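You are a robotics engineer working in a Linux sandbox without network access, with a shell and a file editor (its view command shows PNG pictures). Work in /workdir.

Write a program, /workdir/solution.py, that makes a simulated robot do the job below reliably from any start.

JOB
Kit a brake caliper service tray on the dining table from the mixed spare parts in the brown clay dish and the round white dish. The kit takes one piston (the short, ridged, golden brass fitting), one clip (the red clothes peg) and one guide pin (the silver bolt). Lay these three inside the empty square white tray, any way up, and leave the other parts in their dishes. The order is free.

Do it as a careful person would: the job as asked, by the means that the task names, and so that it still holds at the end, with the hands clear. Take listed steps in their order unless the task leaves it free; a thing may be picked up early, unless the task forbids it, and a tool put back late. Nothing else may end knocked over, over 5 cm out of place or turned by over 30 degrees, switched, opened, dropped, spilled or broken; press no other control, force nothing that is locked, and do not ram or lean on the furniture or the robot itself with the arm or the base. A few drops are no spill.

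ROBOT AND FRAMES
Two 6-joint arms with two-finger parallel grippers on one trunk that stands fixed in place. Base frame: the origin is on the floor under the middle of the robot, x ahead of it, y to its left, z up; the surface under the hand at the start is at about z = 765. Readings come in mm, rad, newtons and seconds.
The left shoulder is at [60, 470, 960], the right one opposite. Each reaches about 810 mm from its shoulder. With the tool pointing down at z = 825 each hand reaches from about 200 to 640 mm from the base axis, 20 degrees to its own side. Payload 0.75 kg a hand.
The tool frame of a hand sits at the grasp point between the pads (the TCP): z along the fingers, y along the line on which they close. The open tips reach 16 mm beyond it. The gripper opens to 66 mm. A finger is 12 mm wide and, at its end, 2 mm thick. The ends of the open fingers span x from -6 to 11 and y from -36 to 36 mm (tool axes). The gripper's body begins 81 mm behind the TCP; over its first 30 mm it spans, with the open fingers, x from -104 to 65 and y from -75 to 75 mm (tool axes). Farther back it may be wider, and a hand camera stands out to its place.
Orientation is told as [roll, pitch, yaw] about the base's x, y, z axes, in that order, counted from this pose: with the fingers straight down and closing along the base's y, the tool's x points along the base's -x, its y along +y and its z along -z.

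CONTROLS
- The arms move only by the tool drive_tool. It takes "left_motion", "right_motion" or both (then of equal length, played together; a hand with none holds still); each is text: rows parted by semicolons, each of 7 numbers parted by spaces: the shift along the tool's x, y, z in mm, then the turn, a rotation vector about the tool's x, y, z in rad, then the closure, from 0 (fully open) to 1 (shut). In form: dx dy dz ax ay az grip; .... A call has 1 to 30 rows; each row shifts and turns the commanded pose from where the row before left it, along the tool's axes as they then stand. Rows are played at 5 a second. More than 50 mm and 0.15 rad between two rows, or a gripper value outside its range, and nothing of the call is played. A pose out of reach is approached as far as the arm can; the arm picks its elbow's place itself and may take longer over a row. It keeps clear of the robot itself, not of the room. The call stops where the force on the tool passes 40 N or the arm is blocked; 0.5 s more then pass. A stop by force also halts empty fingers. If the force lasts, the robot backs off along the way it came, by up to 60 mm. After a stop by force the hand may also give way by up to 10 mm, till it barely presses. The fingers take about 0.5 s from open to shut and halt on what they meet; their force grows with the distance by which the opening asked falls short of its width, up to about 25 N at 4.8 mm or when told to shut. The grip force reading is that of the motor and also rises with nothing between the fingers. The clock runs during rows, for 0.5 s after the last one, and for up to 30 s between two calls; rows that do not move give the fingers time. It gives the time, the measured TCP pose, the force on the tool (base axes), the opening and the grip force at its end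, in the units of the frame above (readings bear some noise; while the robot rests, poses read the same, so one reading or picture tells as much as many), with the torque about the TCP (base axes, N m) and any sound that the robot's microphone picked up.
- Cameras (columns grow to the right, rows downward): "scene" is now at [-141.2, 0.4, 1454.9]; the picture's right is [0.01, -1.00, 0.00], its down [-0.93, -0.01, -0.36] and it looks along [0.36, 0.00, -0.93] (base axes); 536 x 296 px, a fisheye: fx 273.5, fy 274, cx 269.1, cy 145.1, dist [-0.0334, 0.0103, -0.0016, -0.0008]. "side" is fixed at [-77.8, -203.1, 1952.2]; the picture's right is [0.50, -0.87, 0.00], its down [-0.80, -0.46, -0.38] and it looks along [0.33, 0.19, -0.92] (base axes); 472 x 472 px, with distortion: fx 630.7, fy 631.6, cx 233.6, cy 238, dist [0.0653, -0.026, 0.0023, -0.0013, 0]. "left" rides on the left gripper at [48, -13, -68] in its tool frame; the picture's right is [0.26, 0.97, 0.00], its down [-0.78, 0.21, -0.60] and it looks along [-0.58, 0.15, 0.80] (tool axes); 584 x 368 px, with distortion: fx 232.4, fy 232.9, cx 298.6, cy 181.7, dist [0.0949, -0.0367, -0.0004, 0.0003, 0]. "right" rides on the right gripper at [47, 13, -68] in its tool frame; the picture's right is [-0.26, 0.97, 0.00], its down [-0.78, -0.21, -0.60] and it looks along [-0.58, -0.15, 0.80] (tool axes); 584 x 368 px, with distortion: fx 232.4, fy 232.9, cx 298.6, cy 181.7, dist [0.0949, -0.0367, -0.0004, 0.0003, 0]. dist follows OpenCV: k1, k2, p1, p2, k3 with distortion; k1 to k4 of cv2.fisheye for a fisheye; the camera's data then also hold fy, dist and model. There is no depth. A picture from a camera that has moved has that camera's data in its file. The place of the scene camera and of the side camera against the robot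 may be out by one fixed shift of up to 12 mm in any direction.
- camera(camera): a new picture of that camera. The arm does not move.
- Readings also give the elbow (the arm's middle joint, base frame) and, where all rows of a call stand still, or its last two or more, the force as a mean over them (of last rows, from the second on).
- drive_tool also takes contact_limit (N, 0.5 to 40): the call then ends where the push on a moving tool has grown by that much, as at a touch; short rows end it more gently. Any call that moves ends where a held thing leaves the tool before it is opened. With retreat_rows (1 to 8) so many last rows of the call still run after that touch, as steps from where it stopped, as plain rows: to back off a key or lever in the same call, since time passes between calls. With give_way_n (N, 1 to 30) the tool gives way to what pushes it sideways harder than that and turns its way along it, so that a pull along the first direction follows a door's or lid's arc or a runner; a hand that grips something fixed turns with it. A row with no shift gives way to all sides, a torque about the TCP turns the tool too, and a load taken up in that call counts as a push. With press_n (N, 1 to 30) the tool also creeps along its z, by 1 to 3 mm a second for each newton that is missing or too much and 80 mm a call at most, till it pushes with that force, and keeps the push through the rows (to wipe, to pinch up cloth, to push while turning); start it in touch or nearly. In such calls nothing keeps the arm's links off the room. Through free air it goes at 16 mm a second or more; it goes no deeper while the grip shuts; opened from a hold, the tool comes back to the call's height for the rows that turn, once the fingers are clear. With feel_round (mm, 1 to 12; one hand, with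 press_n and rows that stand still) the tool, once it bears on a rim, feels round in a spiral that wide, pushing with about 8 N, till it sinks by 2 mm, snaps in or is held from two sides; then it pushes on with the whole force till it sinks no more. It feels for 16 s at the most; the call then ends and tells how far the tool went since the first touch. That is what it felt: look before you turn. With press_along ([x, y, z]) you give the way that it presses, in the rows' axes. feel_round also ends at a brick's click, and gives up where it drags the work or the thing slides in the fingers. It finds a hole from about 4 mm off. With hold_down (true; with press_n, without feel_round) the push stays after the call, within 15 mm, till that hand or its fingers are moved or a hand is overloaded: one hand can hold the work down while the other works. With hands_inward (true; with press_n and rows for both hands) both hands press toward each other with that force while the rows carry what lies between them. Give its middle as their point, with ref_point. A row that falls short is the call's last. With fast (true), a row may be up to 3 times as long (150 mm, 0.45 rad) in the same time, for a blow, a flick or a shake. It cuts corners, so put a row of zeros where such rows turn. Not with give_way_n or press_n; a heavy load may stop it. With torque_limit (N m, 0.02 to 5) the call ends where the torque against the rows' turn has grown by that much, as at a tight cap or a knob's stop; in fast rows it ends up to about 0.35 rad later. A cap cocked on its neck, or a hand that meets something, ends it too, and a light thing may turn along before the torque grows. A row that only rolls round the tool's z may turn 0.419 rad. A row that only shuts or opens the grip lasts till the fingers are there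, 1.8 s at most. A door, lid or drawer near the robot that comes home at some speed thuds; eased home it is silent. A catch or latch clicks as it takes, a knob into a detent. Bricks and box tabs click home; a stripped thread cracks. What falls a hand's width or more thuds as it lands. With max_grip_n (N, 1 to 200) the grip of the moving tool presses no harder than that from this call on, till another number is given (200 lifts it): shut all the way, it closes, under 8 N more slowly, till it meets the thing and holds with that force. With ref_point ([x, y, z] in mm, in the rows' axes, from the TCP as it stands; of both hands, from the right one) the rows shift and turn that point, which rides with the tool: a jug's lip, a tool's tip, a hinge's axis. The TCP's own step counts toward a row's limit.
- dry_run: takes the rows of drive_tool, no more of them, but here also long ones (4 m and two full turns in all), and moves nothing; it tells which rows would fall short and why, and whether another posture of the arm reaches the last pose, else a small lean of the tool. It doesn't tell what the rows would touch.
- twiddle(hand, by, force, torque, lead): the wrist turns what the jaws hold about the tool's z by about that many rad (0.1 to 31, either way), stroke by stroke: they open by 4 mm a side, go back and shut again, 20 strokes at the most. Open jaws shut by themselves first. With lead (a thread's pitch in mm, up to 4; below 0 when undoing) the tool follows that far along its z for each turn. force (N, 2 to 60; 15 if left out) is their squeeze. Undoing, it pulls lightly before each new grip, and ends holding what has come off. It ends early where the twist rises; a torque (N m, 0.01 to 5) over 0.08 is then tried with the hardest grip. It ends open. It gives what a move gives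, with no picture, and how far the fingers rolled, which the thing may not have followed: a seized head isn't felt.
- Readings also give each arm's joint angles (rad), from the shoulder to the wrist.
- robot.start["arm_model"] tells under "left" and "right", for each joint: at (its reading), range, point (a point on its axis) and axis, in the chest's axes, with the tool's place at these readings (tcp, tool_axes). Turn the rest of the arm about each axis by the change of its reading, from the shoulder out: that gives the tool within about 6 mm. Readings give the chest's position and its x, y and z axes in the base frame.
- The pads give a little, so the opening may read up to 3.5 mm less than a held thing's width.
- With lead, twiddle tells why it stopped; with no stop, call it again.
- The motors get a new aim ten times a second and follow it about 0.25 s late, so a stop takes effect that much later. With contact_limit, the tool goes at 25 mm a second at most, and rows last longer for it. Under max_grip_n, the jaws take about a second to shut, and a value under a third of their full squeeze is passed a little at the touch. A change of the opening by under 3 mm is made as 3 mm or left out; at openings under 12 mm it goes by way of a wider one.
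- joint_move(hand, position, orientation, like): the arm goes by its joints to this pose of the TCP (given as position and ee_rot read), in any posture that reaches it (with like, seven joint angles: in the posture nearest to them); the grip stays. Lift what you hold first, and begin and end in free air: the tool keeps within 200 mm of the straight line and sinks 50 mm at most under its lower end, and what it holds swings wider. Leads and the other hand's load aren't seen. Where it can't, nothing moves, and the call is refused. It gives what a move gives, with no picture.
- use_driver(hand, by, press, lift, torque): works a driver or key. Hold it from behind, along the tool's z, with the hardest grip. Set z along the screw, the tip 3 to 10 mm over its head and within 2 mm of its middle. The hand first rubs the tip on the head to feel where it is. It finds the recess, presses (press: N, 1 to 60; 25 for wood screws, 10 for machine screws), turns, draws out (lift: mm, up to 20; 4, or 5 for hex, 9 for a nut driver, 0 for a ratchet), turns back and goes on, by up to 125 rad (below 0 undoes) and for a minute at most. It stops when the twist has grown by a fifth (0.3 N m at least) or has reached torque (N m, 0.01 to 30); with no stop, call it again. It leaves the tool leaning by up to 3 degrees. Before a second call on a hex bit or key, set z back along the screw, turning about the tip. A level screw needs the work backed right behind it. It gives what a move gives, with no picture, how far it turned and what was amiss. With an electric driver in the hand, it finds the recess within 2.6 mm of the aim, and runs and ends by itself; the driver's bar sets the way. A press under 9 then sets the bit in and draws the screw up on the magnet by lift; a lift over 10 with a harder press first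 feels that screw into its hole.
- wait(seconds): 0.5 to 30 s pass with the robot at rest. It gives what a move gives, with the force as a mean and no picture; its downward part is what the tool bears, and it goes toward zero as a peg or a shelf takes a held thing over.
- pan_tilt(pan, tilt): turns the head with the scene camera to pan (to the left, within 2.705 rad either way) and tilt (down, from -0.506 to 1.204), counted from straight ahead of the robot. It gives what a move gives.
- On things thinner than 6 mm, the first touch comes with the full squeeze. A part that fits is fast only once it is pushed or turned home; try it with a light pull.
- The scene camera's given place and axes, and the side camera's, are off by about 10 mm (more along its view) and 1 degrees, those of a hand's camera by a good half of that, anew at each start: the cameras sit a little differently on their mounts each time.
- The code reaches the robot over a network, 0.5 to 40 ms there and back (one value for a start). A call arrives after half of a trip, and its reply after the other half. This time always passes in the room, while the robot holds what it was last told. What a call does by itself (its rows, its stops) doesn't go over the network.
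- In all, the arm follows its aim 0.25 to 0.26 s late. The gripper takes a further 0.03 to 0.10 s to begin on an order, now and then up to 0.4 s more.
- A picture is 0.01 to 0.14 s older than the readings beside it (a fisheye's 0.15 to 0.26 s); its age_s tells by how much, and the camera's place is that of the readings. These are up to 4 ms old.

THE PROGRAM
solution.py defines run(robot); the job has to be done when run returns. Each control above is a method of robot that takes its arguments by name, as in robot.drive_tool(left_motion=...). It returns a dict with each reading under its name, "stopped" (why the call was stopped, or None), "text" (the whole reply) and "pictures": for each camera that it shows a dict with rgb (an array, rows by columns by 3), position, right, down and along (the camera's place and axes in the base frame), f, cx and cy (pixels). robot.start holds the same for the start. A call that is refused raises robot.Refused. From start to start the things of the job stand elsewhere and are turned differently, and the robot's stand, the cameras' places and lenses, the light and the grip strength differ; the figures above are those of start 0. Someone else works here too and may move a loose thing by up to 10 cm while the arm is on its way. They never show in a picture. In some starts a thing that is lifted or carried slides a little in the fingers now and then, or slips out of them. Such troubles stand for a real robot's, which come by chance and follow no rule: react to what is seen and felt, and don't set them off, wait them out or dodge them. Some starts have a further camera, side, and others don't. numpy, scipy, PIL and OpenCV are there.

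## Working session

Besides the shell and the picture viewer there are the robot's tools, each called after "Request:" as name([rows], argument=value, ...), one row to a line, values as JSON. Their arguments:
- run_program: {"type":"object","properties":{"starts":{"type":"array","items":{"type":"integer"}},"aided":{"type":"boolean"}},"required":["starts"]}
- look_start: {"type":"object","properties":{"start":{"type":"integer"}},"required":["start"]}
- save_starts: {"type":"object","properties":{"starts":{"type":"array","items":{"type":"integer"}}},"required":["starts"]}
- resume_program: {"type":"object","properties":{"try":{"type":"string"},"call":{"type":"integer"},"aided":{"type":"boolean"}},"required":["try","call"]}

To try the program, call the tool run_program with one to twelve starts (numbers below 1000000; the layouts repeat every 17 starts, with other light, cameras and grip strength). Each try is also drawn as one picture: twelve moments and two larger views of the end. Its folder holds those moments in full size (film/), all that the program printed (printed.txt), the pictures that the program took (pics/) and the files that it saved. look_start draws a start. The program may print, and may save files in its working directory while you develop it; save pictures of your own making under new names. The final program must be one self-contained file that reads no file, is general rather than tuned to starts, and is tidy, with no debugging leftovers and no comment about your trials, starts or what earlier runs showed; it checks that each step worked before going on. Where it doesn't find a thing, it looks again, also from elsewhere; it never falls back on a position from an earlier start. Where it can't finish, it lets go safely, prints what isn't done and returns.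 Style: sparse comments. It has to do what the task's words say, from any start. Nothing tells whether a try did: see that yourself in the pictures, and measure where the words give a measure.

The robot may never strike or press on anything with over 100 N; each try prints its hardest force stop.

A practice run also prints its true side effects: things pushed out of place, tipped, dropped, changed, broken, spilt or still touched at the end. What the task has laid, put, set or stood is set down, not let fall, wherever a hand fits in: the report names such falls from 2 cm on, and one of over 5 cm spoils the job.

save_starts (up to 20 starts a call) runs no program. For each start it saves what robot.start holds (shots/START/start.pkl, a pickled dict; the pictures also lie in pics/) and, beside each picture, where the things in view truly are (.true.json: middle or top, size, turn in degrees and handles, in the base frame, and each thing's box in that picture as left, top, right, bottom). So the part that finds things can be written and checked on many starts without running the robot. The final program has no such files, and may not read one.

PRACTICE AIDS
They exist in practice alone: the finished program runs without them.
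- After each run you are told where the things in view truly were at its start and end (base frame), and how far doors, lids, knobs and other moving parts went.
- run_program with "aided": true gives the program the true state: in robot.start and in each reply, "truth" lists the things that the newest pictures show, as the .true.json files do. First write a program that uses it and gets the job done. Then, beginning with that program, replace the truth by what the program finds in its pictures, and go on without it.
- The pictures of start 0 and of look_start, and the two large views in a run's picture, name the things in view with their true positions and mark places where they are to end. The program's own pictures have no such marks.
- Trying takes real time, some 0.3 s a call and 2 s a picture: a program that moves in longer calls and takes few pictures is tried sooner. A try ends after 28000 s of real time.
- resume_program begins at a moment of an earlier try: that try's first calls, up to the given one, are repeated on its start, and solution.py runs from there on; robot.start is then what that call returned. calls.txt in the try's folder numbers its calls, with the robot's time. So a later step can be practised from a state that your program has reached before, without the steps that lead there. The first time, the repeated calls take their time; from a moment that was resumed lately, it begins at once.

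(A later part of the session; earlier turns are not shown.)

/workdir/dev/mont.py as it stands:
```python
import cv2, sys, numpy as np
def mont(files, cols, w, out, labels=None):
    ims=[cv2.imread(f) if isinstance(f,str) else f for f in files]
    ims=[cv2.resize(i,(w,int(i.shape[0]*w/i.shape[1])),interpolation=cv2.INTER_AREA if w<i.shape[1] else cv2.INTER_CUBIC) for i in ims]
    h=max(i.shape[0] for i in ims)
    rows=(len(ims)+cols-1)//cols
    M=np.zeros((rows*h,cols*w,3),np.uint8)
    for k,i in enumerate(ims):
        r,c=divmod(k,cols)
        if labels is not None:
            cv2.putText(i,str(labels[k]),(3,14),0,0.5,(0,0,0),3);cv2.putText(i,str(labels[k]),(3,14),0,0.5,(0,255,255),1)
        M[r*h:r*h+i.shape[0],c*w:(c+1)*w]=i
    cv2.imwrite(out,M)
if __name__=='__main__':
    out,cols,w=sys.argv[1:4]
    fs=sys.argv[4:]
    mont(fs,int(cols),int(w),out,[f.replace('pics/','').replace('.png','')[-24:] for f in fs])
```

View /workdir/runs/002_start0/film.png

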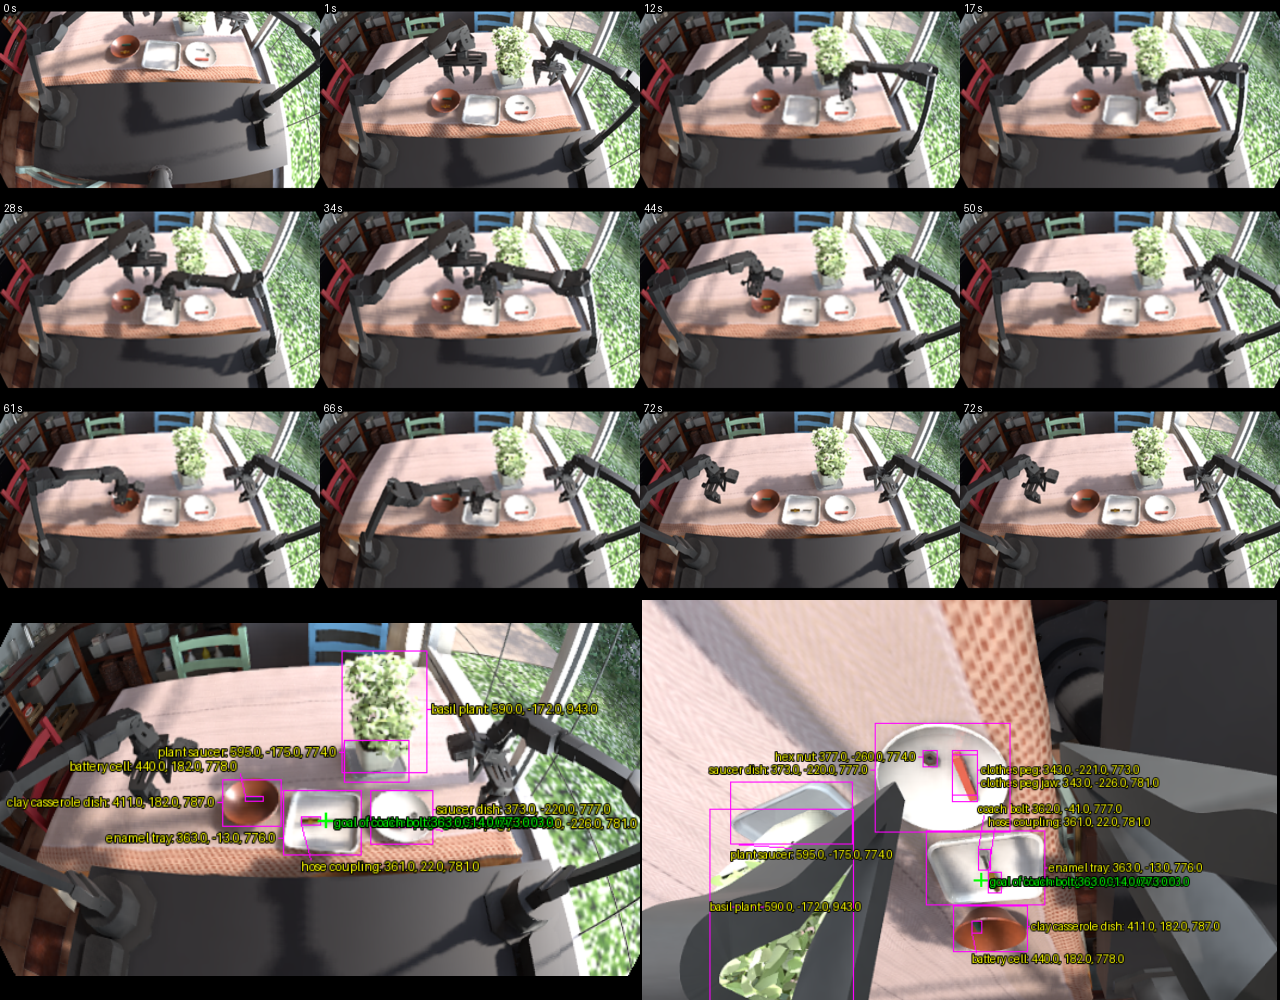

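```bash
cd /workdir && python3 dev/mont.py dev/m.png 3 584 $(for s in 008 012 016 018 021 023 035 042 044 047 051 056; do echo runs/002_start0/pics/${s}_right.png; done); python3 dev/mont.py dev/m2.png 3 584 $(for s in 063 068 072 074 076 078 091 097 100 103 107 111; do echo runs/002_start0/pics/${s}_left.png; done);  python3 dev/mont.py dev/m3.png 2 800 runs/002_start0/pics/045_side.png runs/002_start0/pics/101_side.png
```

```text
(no output)
```

View /workdir/dev/m.png

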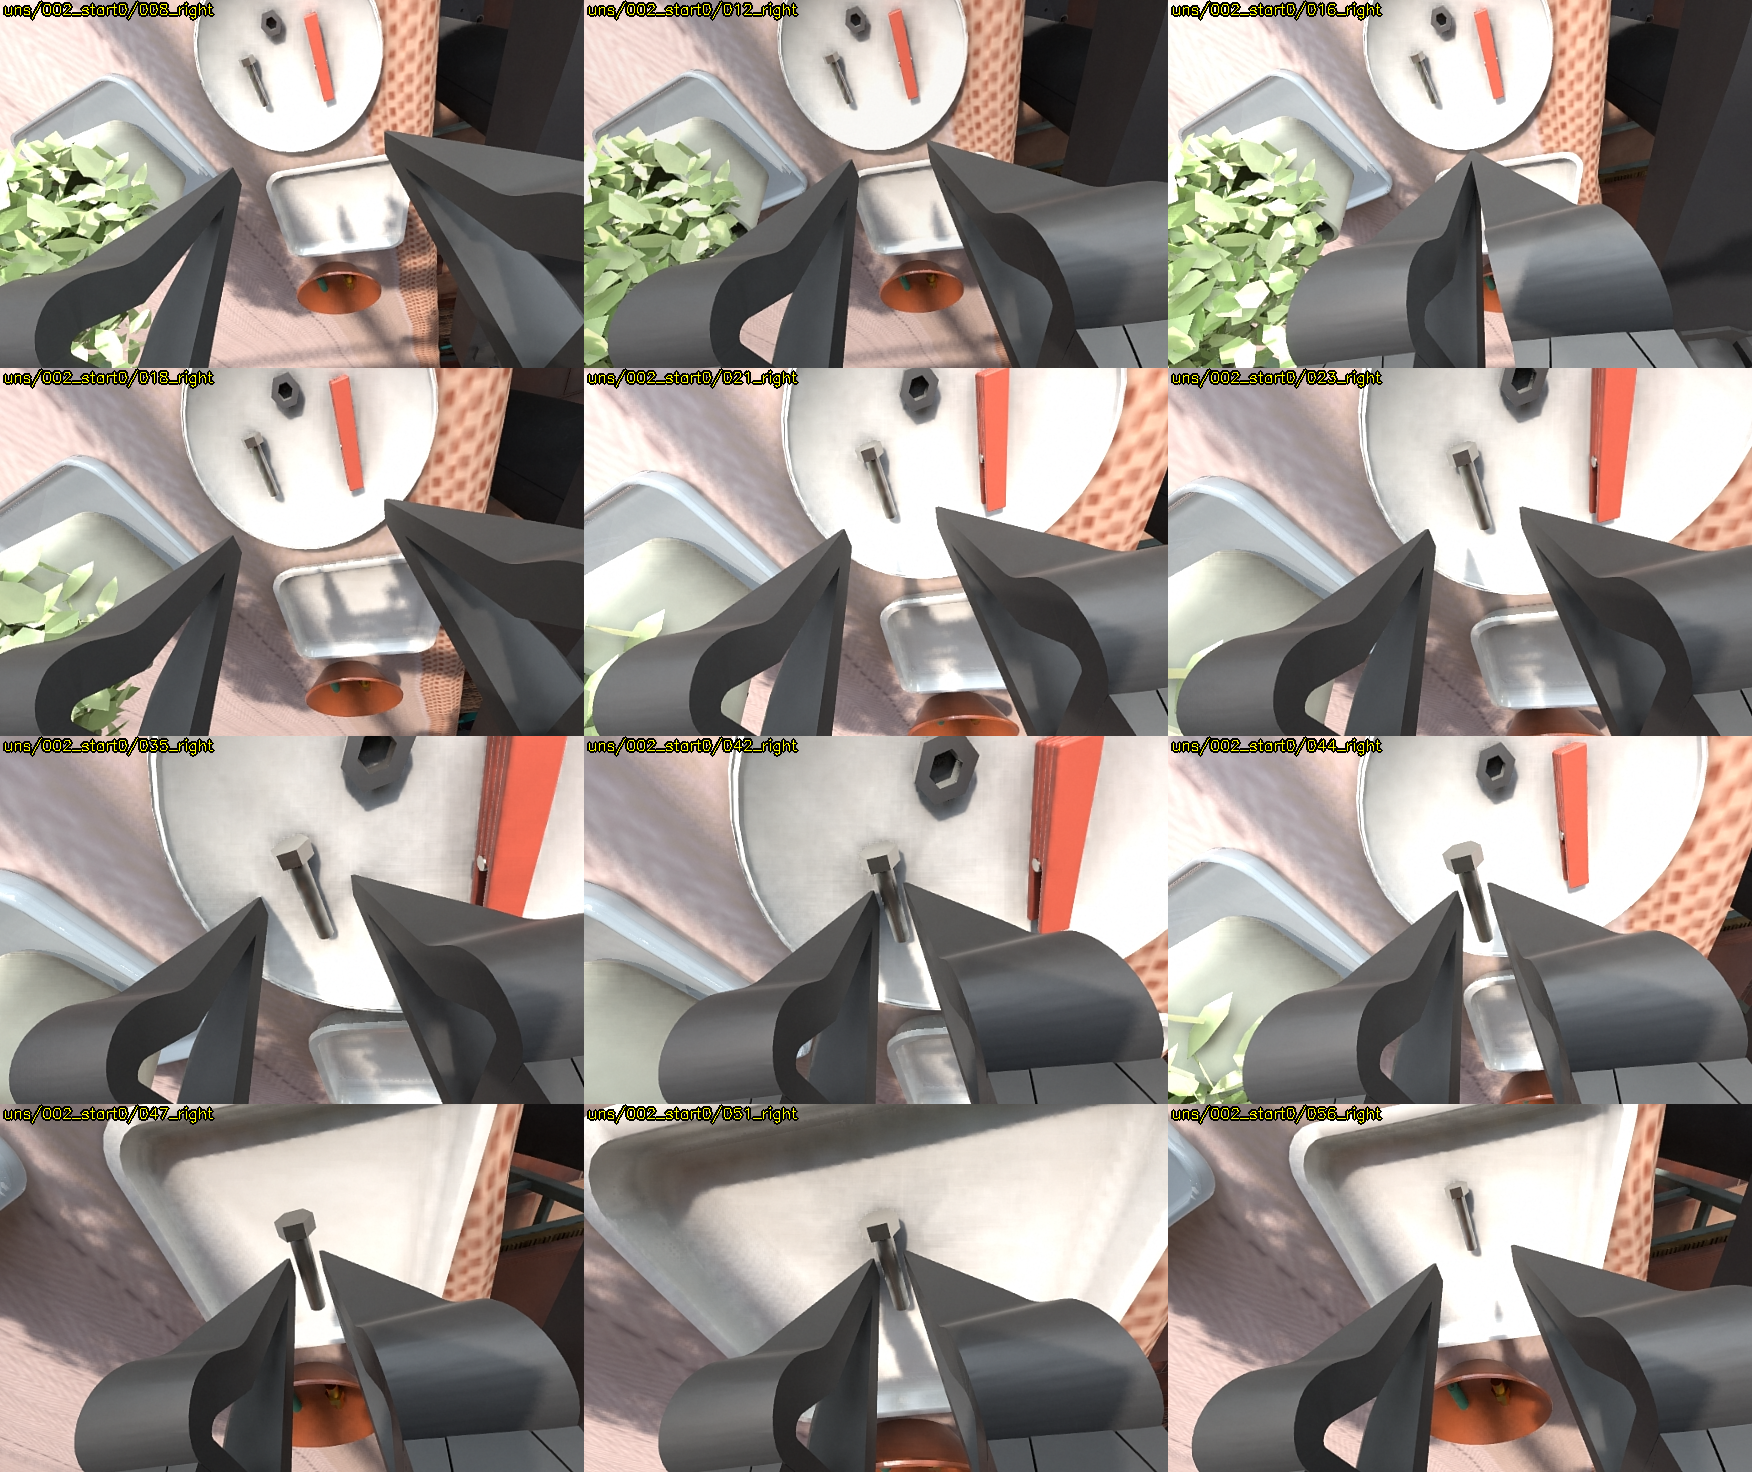

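View /workdir/dev/m2.png

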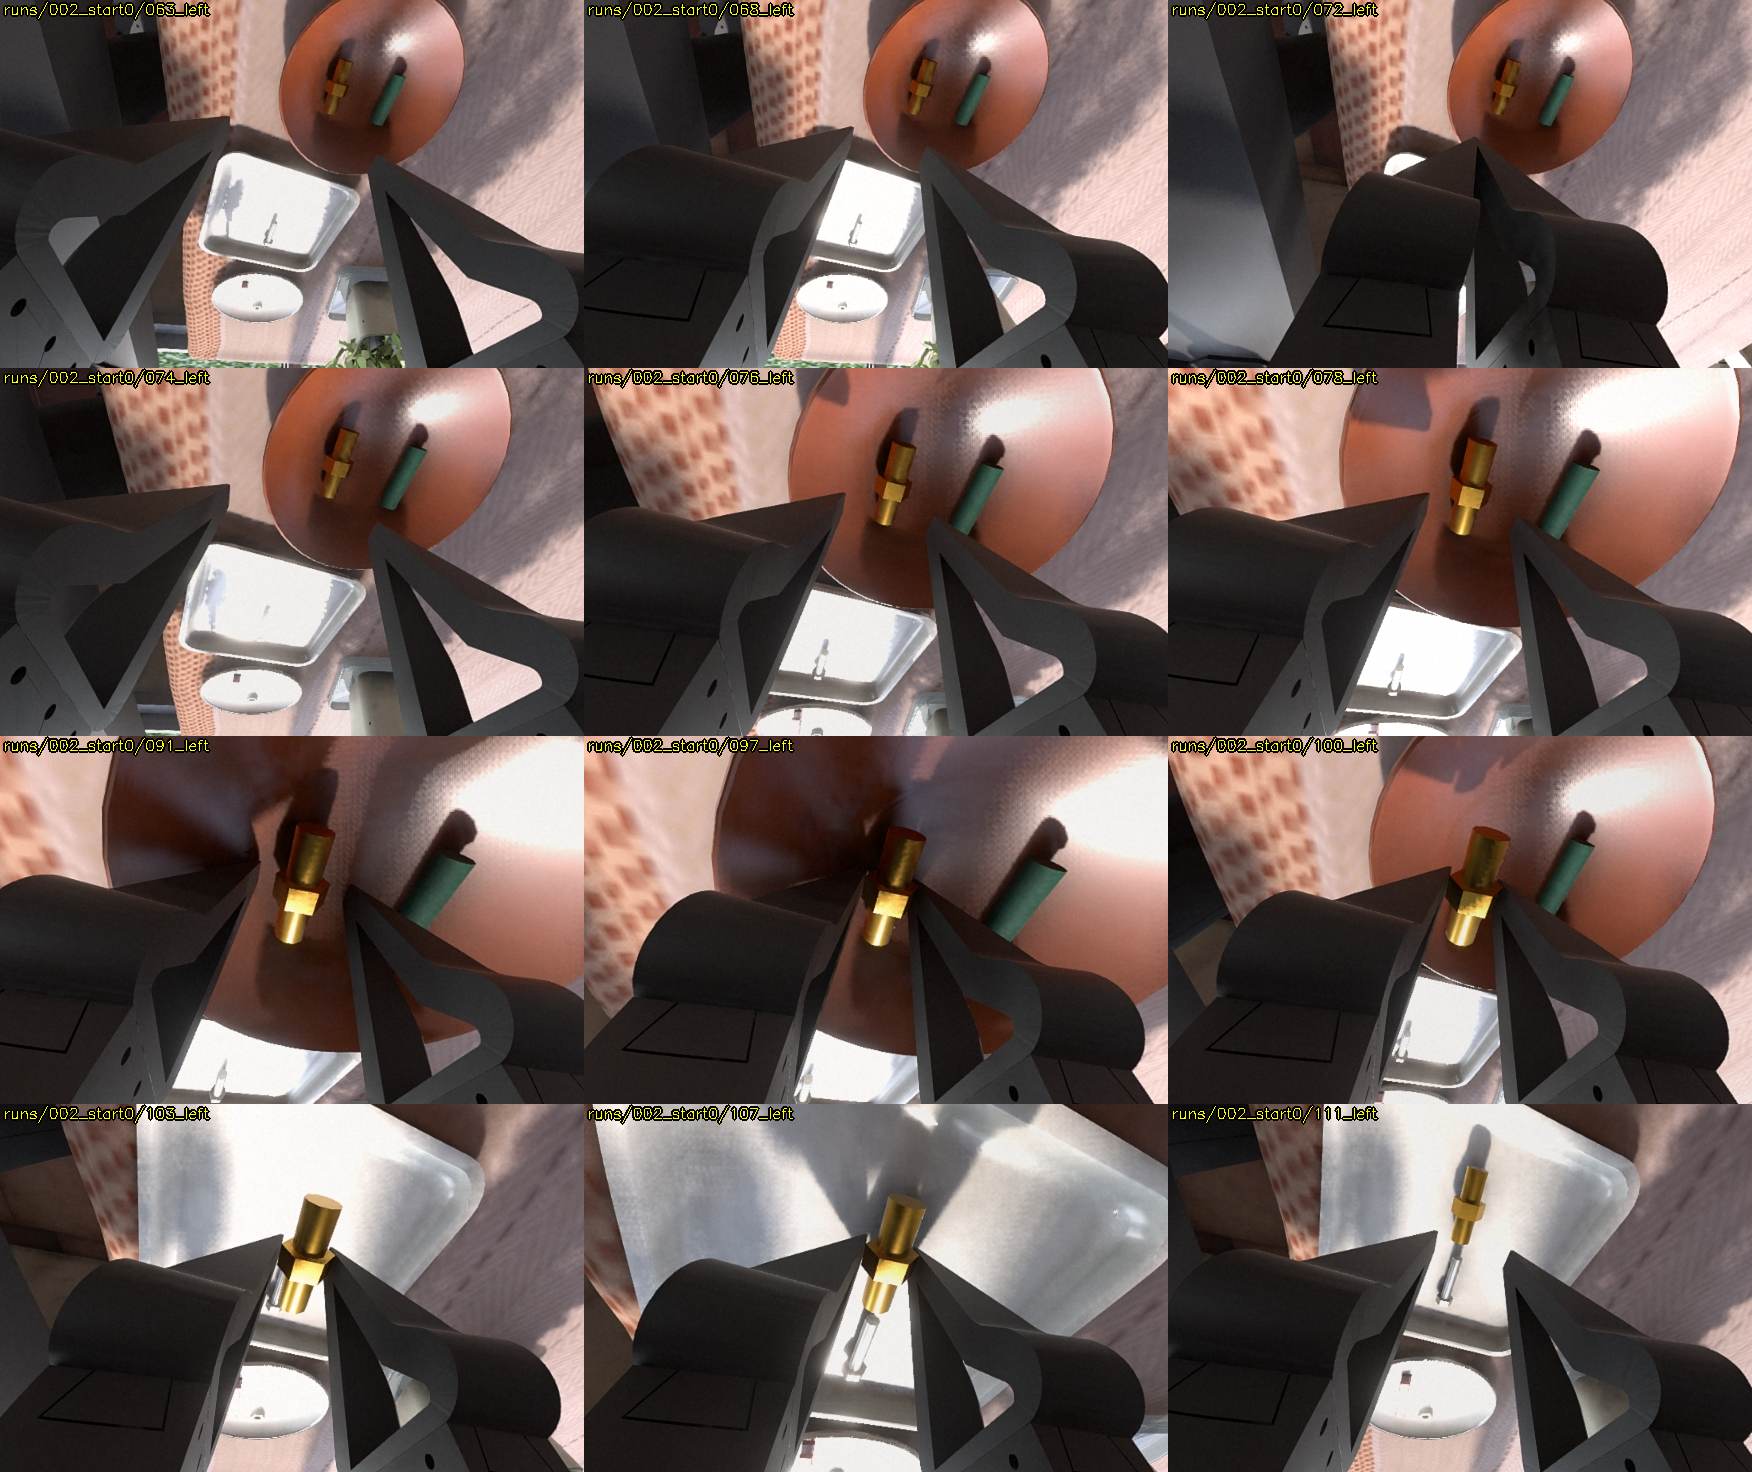

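View /workdir/dev/m3.png

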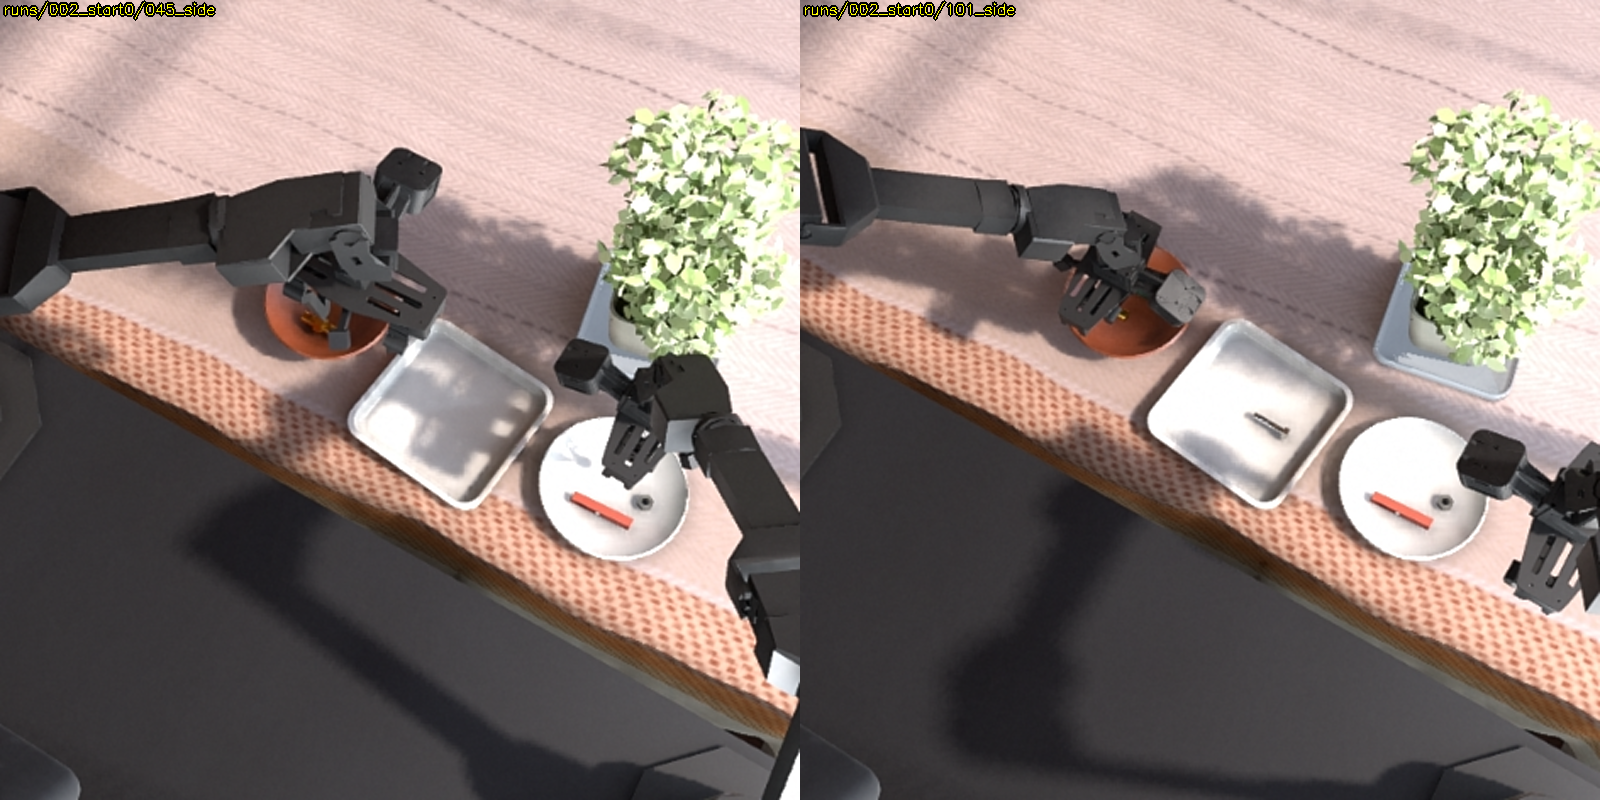

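```bash
cd /workdir && cat > dev/fitcam.py <<'EOF'
import pickle, json, sys, itertools
import numpy as np, cv2
from scipy.spatial.transform import Rotation as Rot
from scipy.optimize import least_squares
def proj(p,P,dp=np.zeros(3),dr=np.zeros(3)):
    A=Rot.from_rotvec(dr).as_matrix()@np.array([p['right'],p['down'],p['along']]).T
    q=(P-p['position']-dp)@A
    x,y=q[...,0]/q[...,2],q[...,1]/q[...,2]
    r2=x*x+y*y;k=p['dist']
    if p['model']=='fisheye':
        r=np.sqrt(r2);t=np.arctan(r);s=t*(1+k[0]*t**2+k[1]*t**4+k[2]*t**6+k[3]*t**8)/r
        u,v=x*s,y*s
    else:
        s=1+k[0]*r2+k[1]*r2**2
        u,v=x*s+2*k[2]*x*y+k[3]*(r2+2*x*x),y*s+k[2]*(r2+2*y*y)+2*k[3]*x*y
    return np.stack([u*p['f']+p['cx'],v*p['fy']+p['cy']],-1)
def corners(t):
    c=np.array(list(itertools.product((-.5,.5),repeat=3)))*t['size']
    return c@Rot.from_euler('z',t['yaw'],degrees=True).as_matrix().T+t['centre']
def fit(p,things):
    H,W=p['rgb'].shape[:2]
    ts=[t for t in things if 'box' in t and 'size' in t and t['box'][0]>0 and t['box'][1]>0 and t['box'][2]<W and t['box'][3]<H]
    def res(x):
        r=[]
        for t in ts:
            uv=proj(p,corners(t),x[:3],x[3:]);r+=list(np.r_[uv.min(0),uv.max(0)]-t['box'])
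        return np.r_[r,x[:3]/20,x[3:]/0.2]
    o=least_squares(res,np.zeros(6),loss='soft_l1',x_scale=[1,1,1,.01,.01,.01])
    return o.x,len(ts),np.abs(o.fun[:-6]).mean() if ts else 0,np.abs(res(np.zeros(6))[:-6]).mean() if ts else 0
if __name__=='__main__':
  for s in range(17):
    st=pickle.load(open(f'shots/{s}/start.pkl','rb'))
    for c in ('scene','left','right'):
        th=json.load(open(f'shots/{s}/pics/000_{c}.true.json'))['things']
        x,n,e,e0=fit(st['pictures'][c],th)
        print(s,c,n,np.round(x[:3],0),np.round(np.degrees(x[3:]),1),round(e,2),round(e0,1),end=' | ')
    print()
EOF
python3 dev/fitcam.py; python3 - <<'EOF'
import pickle,numpy as np,cv2,sys
sys.path.insert(0,'/workdir/dev')
from fitcam import *
from mont import mont
DOWN=np.diag([-1.,1,-1])
for s in range(8):
    st=pickle.load(open(f'/workdir/shots/{s}/start.pkl','rb'))
    for h in ('left','right'):
        R=Rot.from_euler('xyz',st[h+'_ee_rot']).as_matrix()@DOWN;p=st['pictures'][h]
        print(s,h,np.round((p['position']-st[h+'_position'])@R,1),np.round(p['along']@R,3),p['f'],p['cx'],p['cy'],p['dist'])
EOF
```

```text
0 scene 6 [-24. -18.   3.] [ 0.5 -1.3 -0.1] 1.42 2.7 | 0 left 5 [ 143. -125.   45.] [13.5 18.1  3.4] 2.67 9.1 | 0 right 4 [-7.  6. 16.] [ 1.2  1.2 -0.1] 1.65 12.2 | 
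1 scene 5 [-52.  11.  -9.] [-1.9 -1.8 -0.6] 2.46 4.4 | 1 left 4 [-17. -25.   6.] [3.3 0.9 1.7] 5.04 9.1 | 1 right 5 [-52.  -1. -40.] [ 0.6 -8.8 -1.2] 6.37 8.0 | 
2 scene 8 [-26.  -1. -11.] [ 1.  -2.2  0.1] 3.69 5.1 | 2 left 6 [-18. -70.   3.] [ 5.  -1.3  3. ] 3.8 10.5 | 2 right 5 [-24. 146.  -4.] [-20.4  -2.6  -8. ] 2.65 11.0 | 
3 scene 6 [-24.  -2. -19.] [-0.8 -1.  -0.2] 1.78 4.5 | 3 left 4 [ 118. -137.   45.] [15.9 18.   5.4] 2.99 8.2 | 3 right 4 [-42.   1.   0.] [-2.7 -8.7  5.7] 5.46 10.0 | 
4 scene 8 [-18. -18. -20.] [ 0.8 -1.2  0.6] 3.31 3.6 | 4 left 6 [-14. -72.   6.] [ 6.9 -2.  -1.1] 11.26 21.0 | 4 right 4 [-55.  76. -37.] [-16.1 -10.7  -0.1] 2.09 4.9 | 
5 scene 8 [ 8. -0. -5.] [1.  0.4 0.3] 3.95 5.2 | 5 left 1 [ 3.  3. -2.] [ 4.9 -2.2 -5.7] 0.07 17.0 | 5 right 5 [20. 58. 34.] [-11.4   4.9  -3. ] 3.01 11.4 | 
6 scene 6 [-73.  18. -24.] [-2.2 -4.7  0.5] 2.54 3.4 | 6 left 1 [-2. -1. 14.] [-0.3 -0.1  3.6] 0.1 1.2 | 6 right 5 [-44. 137. -11.] [-17.6  -5.   -1.6] 3.17 11.3 | 
7 scene 7 [ -6.  -3. -10.] [ 1.  -0.  -0.5] 2.37 3.6 | 7 left 3 [ -15. -115.  -11.] [19.9  5.2 -7. ] 1.79 12.4 | 7 right 5 [-48. 136. -19.] [-19.1  -6.1  -1. ] 2.95 5.8 | 
8 scene 7 [-56. -17. -21.] [ 3.2 -2.8 -0.7] 2.81 5.7 | 8 left 1 [-2. -4.  8.] [-4.2  0.8 -1.7] 0.06 17.1 | 8 right 4 [-28.  49.  -2.] [-11.1  -6.    4.5] 3.14 9.0 | 
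9 scene 7 [-10. -11. -17.] [ 0.4 -0.8  0.3] 1.84 2.5 | 9 left 3 [-16. -14.  29.] [  7.2   5.5 -12.1] 2.49 9.2 | 9 right 5 [-28. 127. -23.] [-18.8  -3.9  -4.3] 3.18 5.5 | 
10 scene 7 [ -9. -22.  -5.] [ 0.4 -1.9  0. ] 2.27 5.9 | 10 left 6 [ 2. -3. 12.] [ 1.6  0.2 -1. ] 3.25 4.2 | 10 right 5 [-18.  65.  25.] [-10.4   1.6  -2.9] 3.08 6.5 | 
11 scene 7 [-12. -11.  -1.] [ 1.9 -1.3  0.6] 1.71 4.7 | 11 left 3 [ 22. -34.  29.] [  9.    9.2 -11.8] 2.26 11.5 | 11 right 2 [ 5. 14. 29.] [ 0.1  3.3 -0.4] 1.07 14.1 | 
12 scene 7 [-51. -11.  -4.] [ 0.7 -2.8  0.9] 2.28 3.6 | 12 left 4 [ 23. 148.  54.] [-18.5   0.8 -14.4] 8.59 24.8 | 12 right 3 [ 10. -15.   4.] [0.4 1.3 9.1] 7.92 12.8 | 
13 scene 7 [-49. -51.   6.] [ 2.6 -2.   0. ] 2.9 5.6 | 13 left 3 [  2. -64.  88.] [-1.1 10.2  6.1] 3.81 24.6 | 13 right 3 [-36.  58.  -0.] [-13.3  -4.7   0.1] 1.16 9.8 | 
14 scene 9 [-35.   2.   2.] [ 0.3 -2.1  0.1] 3.67 4.8 | 14 left 5 [-5. -1.  7.] [-12.2  -9.  -10. ] 75.8 9848671.8 | 14 right 5 [-2. 33. 23.] [-6.8  5.3  2.6] 3.77 13.9 | 
15 scene 7 [-35. -41.  13.] [ 2.6 -1.3  0.3] 1.97 3.0 | 15 left 5 [-25. -83.   8.] [ 8.1 -2.5  2.3] 12.02 19.2 | 15 right 1 [-8. -7. 16.] [-0.7 -1.   3. ] 0.05 5.9 | 
16 scene 9 [-29. -16.  -8.] [ 1.7 -2.6  0.6] 3.27 5.2 | 16 left 5 [-32.  -1. -20.] [ 4.9 -4.4 -2.9] 11.09 16.0 | 16 right 5 [ 6.  8. 50.] [-4.4  2.7  7.1] 2.59 8.2 | 
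0 left [ 48.1 -12.1 -67.6] [-0.578  0.154  0.801] 232.4 298.6 181.7 [ 0.0949 -0.0367 -0.0004  0.0003  0.    ]
0 right [ 47.2  12.7 -68.7] [-0.578 -0.15   0.802] 232.4 298.6 181.7 [ 0.0949 -0.0367 -0.0004  0.0003  0.    ]
1 left [ 48.3 -12.1 -67.8] [-0.577  0.154  0.802] 232.4 298.6 181.7 [ 0.0949 -0.0367 -0.0004  0.0003  0.    ]
1 right [ 47.1  12.8 -68.7] [-0.577 -0.151  0.803] 232.4 298.6 181.7 [ 0.0949 -0.0367 -0.0004  0.0003  0.    ]
2 left [ 48.3 -12.  -67.8] [-0.577  0.154  0.802] 232.4 298.6 181.7 [ 0.0949 -0.0367 -0.0004  0.0003  0.    ]
2 right [ 47.4  12.7 -68.5] [-0.578 -0.152  0.802] 232.4 298.6 181.7 [ 0.0949 -0.0367 -0.0004  0.0003  0.    ]
3 left [ 48.1 -12.  -67.8] [-0.576  0.155  0.803] 232.4 298.6 181.7 [ 0.0949 -0.0367 -0.0004  0.0003  0.    ]
3 right [ 47.   12.4 -68.5] [-0.576 -0.15   0.803] 232.4 298.6 181.7 [ 0.0949 -0.0367 -0.0004  0.0003  0.    ]
4 left [ 48.1 -12.  -67.7] [-0.577  0.154  0.803] 232.4 298.6 181.7 [ 0.0949 -0.0367 -0.0004  0.0003  0.    ]
4 right [ 47.2  12.7 -68.7] [-0.576 -0.152  0.803] 232.4 298.6 181.7 [ 0.0949 -0.0367 -0.0004  0.0003  0.    ]
5 left [ 48.2 -11.9 -67.8] [-0.576  0.152  0.803] 232.4 298.6 181.7 [ 0.0949 -0.0367 -0.0004  0.0003  0.    ]
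5 right [ 47.3  12.9 -68.5] [-0.577 -0.153  0.803] 232.4 298.6 181.7 [ 0.0949 -0.0367 -0.0004  0.0003  0.    ]
6 left [ 48.6 -12.4 -67.4] [-0.578  0.153  0.801] 232.4 298.6 181.7 [ 0.0949 -0.0367 -0.0004  0.0003  0.    ]
6 right [ 48.   13.1 -67.6] [-0.579 -0.153  0.801] 232.4 298.6 181.7 [ 0.0949 -0.0367 -0.0004  0.0003  0.    ]
7 left [ 48.2 -11.7 -68. ] [-0.577  0.154  0.802] 232.4 298.6 181.7 [ 0.0949 -0.0367 -0.0004  0.0003  0.    ]
7 right [ 47.1  12.7 -68.7] [-0.576 -0.152  0.803] 232.4 298.6 181.7 [ 0.0949 -0.0367 -0.0004  0.0003  0.    ]
```

```bash
cd /workdir && cat > dev/aided.py <<'EOF'
import pickle
import numpy as np
from scipy.spatial.transform import Rotation as Rot
DOWN=np.diag([-1.,1,-1])
def axes(pose): return Rot.from_euler('xyz',pose[3:]).as_matrix()@DOWN
LOG=[];T={}
class Spy:
    def __init__(s,robot): s.r=robot;s.start=robot.start;s.Refused=robot.Refused;s.tag='';s.note(robot.start);s.last=robot.start
    def note(s,r):
        for t in r.get('truth',[]):
            o=T.get(t['name'])
            if o and np.linalg.norm(np.array(o['centre'])-t['centre'])>2.5 and 'jaw' not in t['name'] and not (t['name'] in s.tag and 'held' in s.tag):
                print('   MOVED',len(LOG),s.tag,t['name'],o['centre'],o.get('yaw'),'->',t['centre'],t.get('yaw'))
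            T[t['name']]=t
    def __getattr__(s,n):
        def f(**k):
            r=getattr(s.r,n)(**k);s.note(r)
            if 'left_position' in r: s.last=r
            LOG.append(dict(call=n,args=k,reply=r,tag=s.tag,truth=dict(T),state={a:b for a,b in s.last.items() if a not in('pictures','text')}))
            if r.get('stopped'): print('   STOP',len(LOG),s.tag,r['stopped'][:150])
            if 'sound' in r.get('text','') or 'heard' in r.get('text',''): print('   SOUND',[l for l in r['text'].split('\n') if 'sound' in l or 'heard' in l])
            return r
        return f
class Arm:
    def __init__(s,robot,side):
        s.robot,s.side=robot,side;s.sign=1 if side=='left' else -1
        s.shoulder=np.array(robot.start['chest position'])+robot.start['arm_model'][side]['point'][1]
        s.read(robot.start);s.aim=s.pose.copy();s.grip=0.
    def read(s,r):
        s.pose=np.r_[r[s.side+'_position'],r[s.side+'_ee_rot']];s.width=r[s.side+'_grip_width']
    def stretch(s,pose): return np.linalg.norm(pose[:3]-200*axes(pose)[:,2]-s.shoulder)
    def move(s,*poses,opening=None,step=25,**kw):
        if opening is not None: s.grip=1-opening/66
        path=[s.aim]
        for p in poses:
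            p=np.array(p,float);d=p-path[-1]
            n=int(max(1,np.ceil(np.linalg.norm(d[:3])/step),np.ceil(np.abs(d[3:]).sum()/.13)))
            path+=list(np.linspace(path[-1],p,n+1)[1:])
        for i in range(0,len(path)-1,30):
            part=path[i:i+31]
            rows=[np.r_[(b[:3]-a[:3])@axes(a),Rot.from_matrix(axes(a).T@axes(b)).as_rotvec(),s.grip] for a,b in zip(part,part[1:])]
            r=s.robot.drive_tool(**{s.side+'_motion':'; '.join(' '.join('%.5f'%v for v in w) for w in rows)},**kw)
            s.read(r);s.aim=part[-1]
            if r['stopped']:
                fine=np.concatenate([np.linspace(a,b,30) for a,b in zip(part,part[1:])])
                s.aim=fine[np.argmin(np.linalg.norm(fine[:,:3]-s.pose[:3],axis=1))]
                return r['stopped']
def back(pose,d,shift=0):
    q=np.array(pose,float);A=axes(q);q[:3]+=-d*A[:,2]-shift*A[:,0];return q
def run(robot):
    robot=Spy(robot)
    try: job(robot)
    finally: pickle.dump((robot.start,LOG),open('log.pkl','wb'))
def job(robot):
    arms={h:Arm(robot,h) for h in('left','right')}
    def park(a):
        robot.tag='park'
        q=a.aim.copy();q[0]=min(q[0],290);q[2]=max(q[2],950)
        a.move(q,[280,a.sign*460,1000,0,0,-a.sign*np.pi/2],opening=66,step=35)
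    def pic(c,tag): robot.tag=tag;robot.camera(camera=c)
    for a in arms.values(): park(a)
    for tilt in (0.7,1.15,0.9):
        robot.pan_tilt(pan=0,tilt=tilt);robot.wait(seconds=0.5);pic('scene','scene')
    for name,h,dx,op in (('hose coupling','left',40,50),('coach bolt','right',0,40),('clothes peg','right',-42,40)):
        a=arms[h]
        for attempt in range(3):
            def grasp():
                t=T[name];c=np.array(t['centre']);yaw=-a.sign*np.pi/2
                yaw+=(np.radians(t['yaw'])-yaw+np.pi/2)%np.pi-np.pi/2
                return np.r_[c[:2],t['foot_top_z'][0]+7,a.sign*-0.07*0,0,yaw]
            def spot():
                c=np.array(T['enamel tray']['centre']);return np.r_[c[0]+dx,c[1]+a.sign*20,777,0,0,-a.sign*np.pi/2]
            for tilt in np.radians(np.arange(0,41,4)):
                g,p=grasp(),spot();g[4]=p[4]=-tilt
                if tilt>.2: p[5]=-a.sign*1.1
                if max(a.stretch(back(g,9)),a.stretch(back(p,9)))<585: break
            pyaw=p[5]
            def G(): g=grasp();g[4]=-tilt;return back(g,9)
            def P(): g=spot();g[4]=-tilt;g[5]=pyaw;return back(g,9)
            def high(q):
                q=q.copy()
                while a.stretch(back(q,240,10))>580: q[4]-=.04
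                q=back(q,240,10);q[0]-=30
                return q
            print(name,'tilt',np.degrees(tilt))
            robot.tag='go'
            if attempt==0 and name!='clothes peg':
                a.move(high(np.r_[T['enamel tray']['centre'],0,0,-a.sign*np.pi/2]),opening=66,step=35);pic(h,'survey tray')
            a.move(high(G()),opening=66,step=35);pic(h,name+' 240')
            robot.tag='go';a.move(back(G(),110));pic(h,name+' 110')
            for k in range(3):
                g=G();robot.tag='go';a.move(back(g,38),opening=op,step=15);pic(h,name+' 40')
                if np.linalg.norm(G()[:3]-g[:3])<6: break
                a.move(back(g,90),back(G(),90))
            g=G();err=a.pose[:3]-a.aim[:3];err-=axes(g)[:,2]*(err@axes(g)[:,2])
            robot.tag='descend'
            a.move(back(g,-20),step=4,contact_limit=4)
            print('  at',np.round((a.pose[:3]-g[:3])@axes(g),1),'z',a.pose[2],'err',np.round(err,1))
            pic(h,name+' 0')
            robot.tag=name+' held close';a.move(a.aim,opening=0);w=a.width
            up=a.aim.copy();up[2]=858 if name=='hose coupling' else 836
            while a.stretch(up)>592: up[:2]+=(a.shoulder-up[:3])[:2]*.004
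            st=a.move(up,step=15);pic(h,name+' held lift');pic('scene',name+' held lift')
            print('  width',w,a.width)
            if a.width>4:
                for k in range(2):
                    p=P();q=p.copy();q[2]=up[2]-10
                    while a.stretch(q)>592: q[:2]+=(a.shoulder-q[:3])[:2]*.004
                    st=a.move(q,step=20);pic(h,name+' held over');pic('scene',name+' held over')
                    if st or np.linalg.norm(P()[:3]-p[:3])<8: break
            ok=a.width>4
            if ok:
                p=P();q=p.copy();q[2]+=15;a.move(q,step=12);q[2]-=40;a.move(q,step=4,contact_limit=4)
                print('  set',np.round(a.pose[:3]-p[:3],1),a.width);ok=a.width>4
                a.move(a.aim,opening=w+14)
            robot.tag=name+' held away'
            a.move(back(a.aim,70),step=15);a.move(back(a.aim,50),opening=66);pic(h,name+' after')
            print('  now',T[name]['centre'],T[name]['yaw'],T[name]['tilt'])
            if ok: break
        if name!='coach bolt':
            a.move(high(np.r_[T['enamel tray']['centre'],0,0,-a.sign*np.pi/2]),opening=66,step=35);pic(h,'final tray')
            park(a)
    pic('scene','end')
EOF
cp dev/aided.py solution.py
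```

```text
(no output)
```

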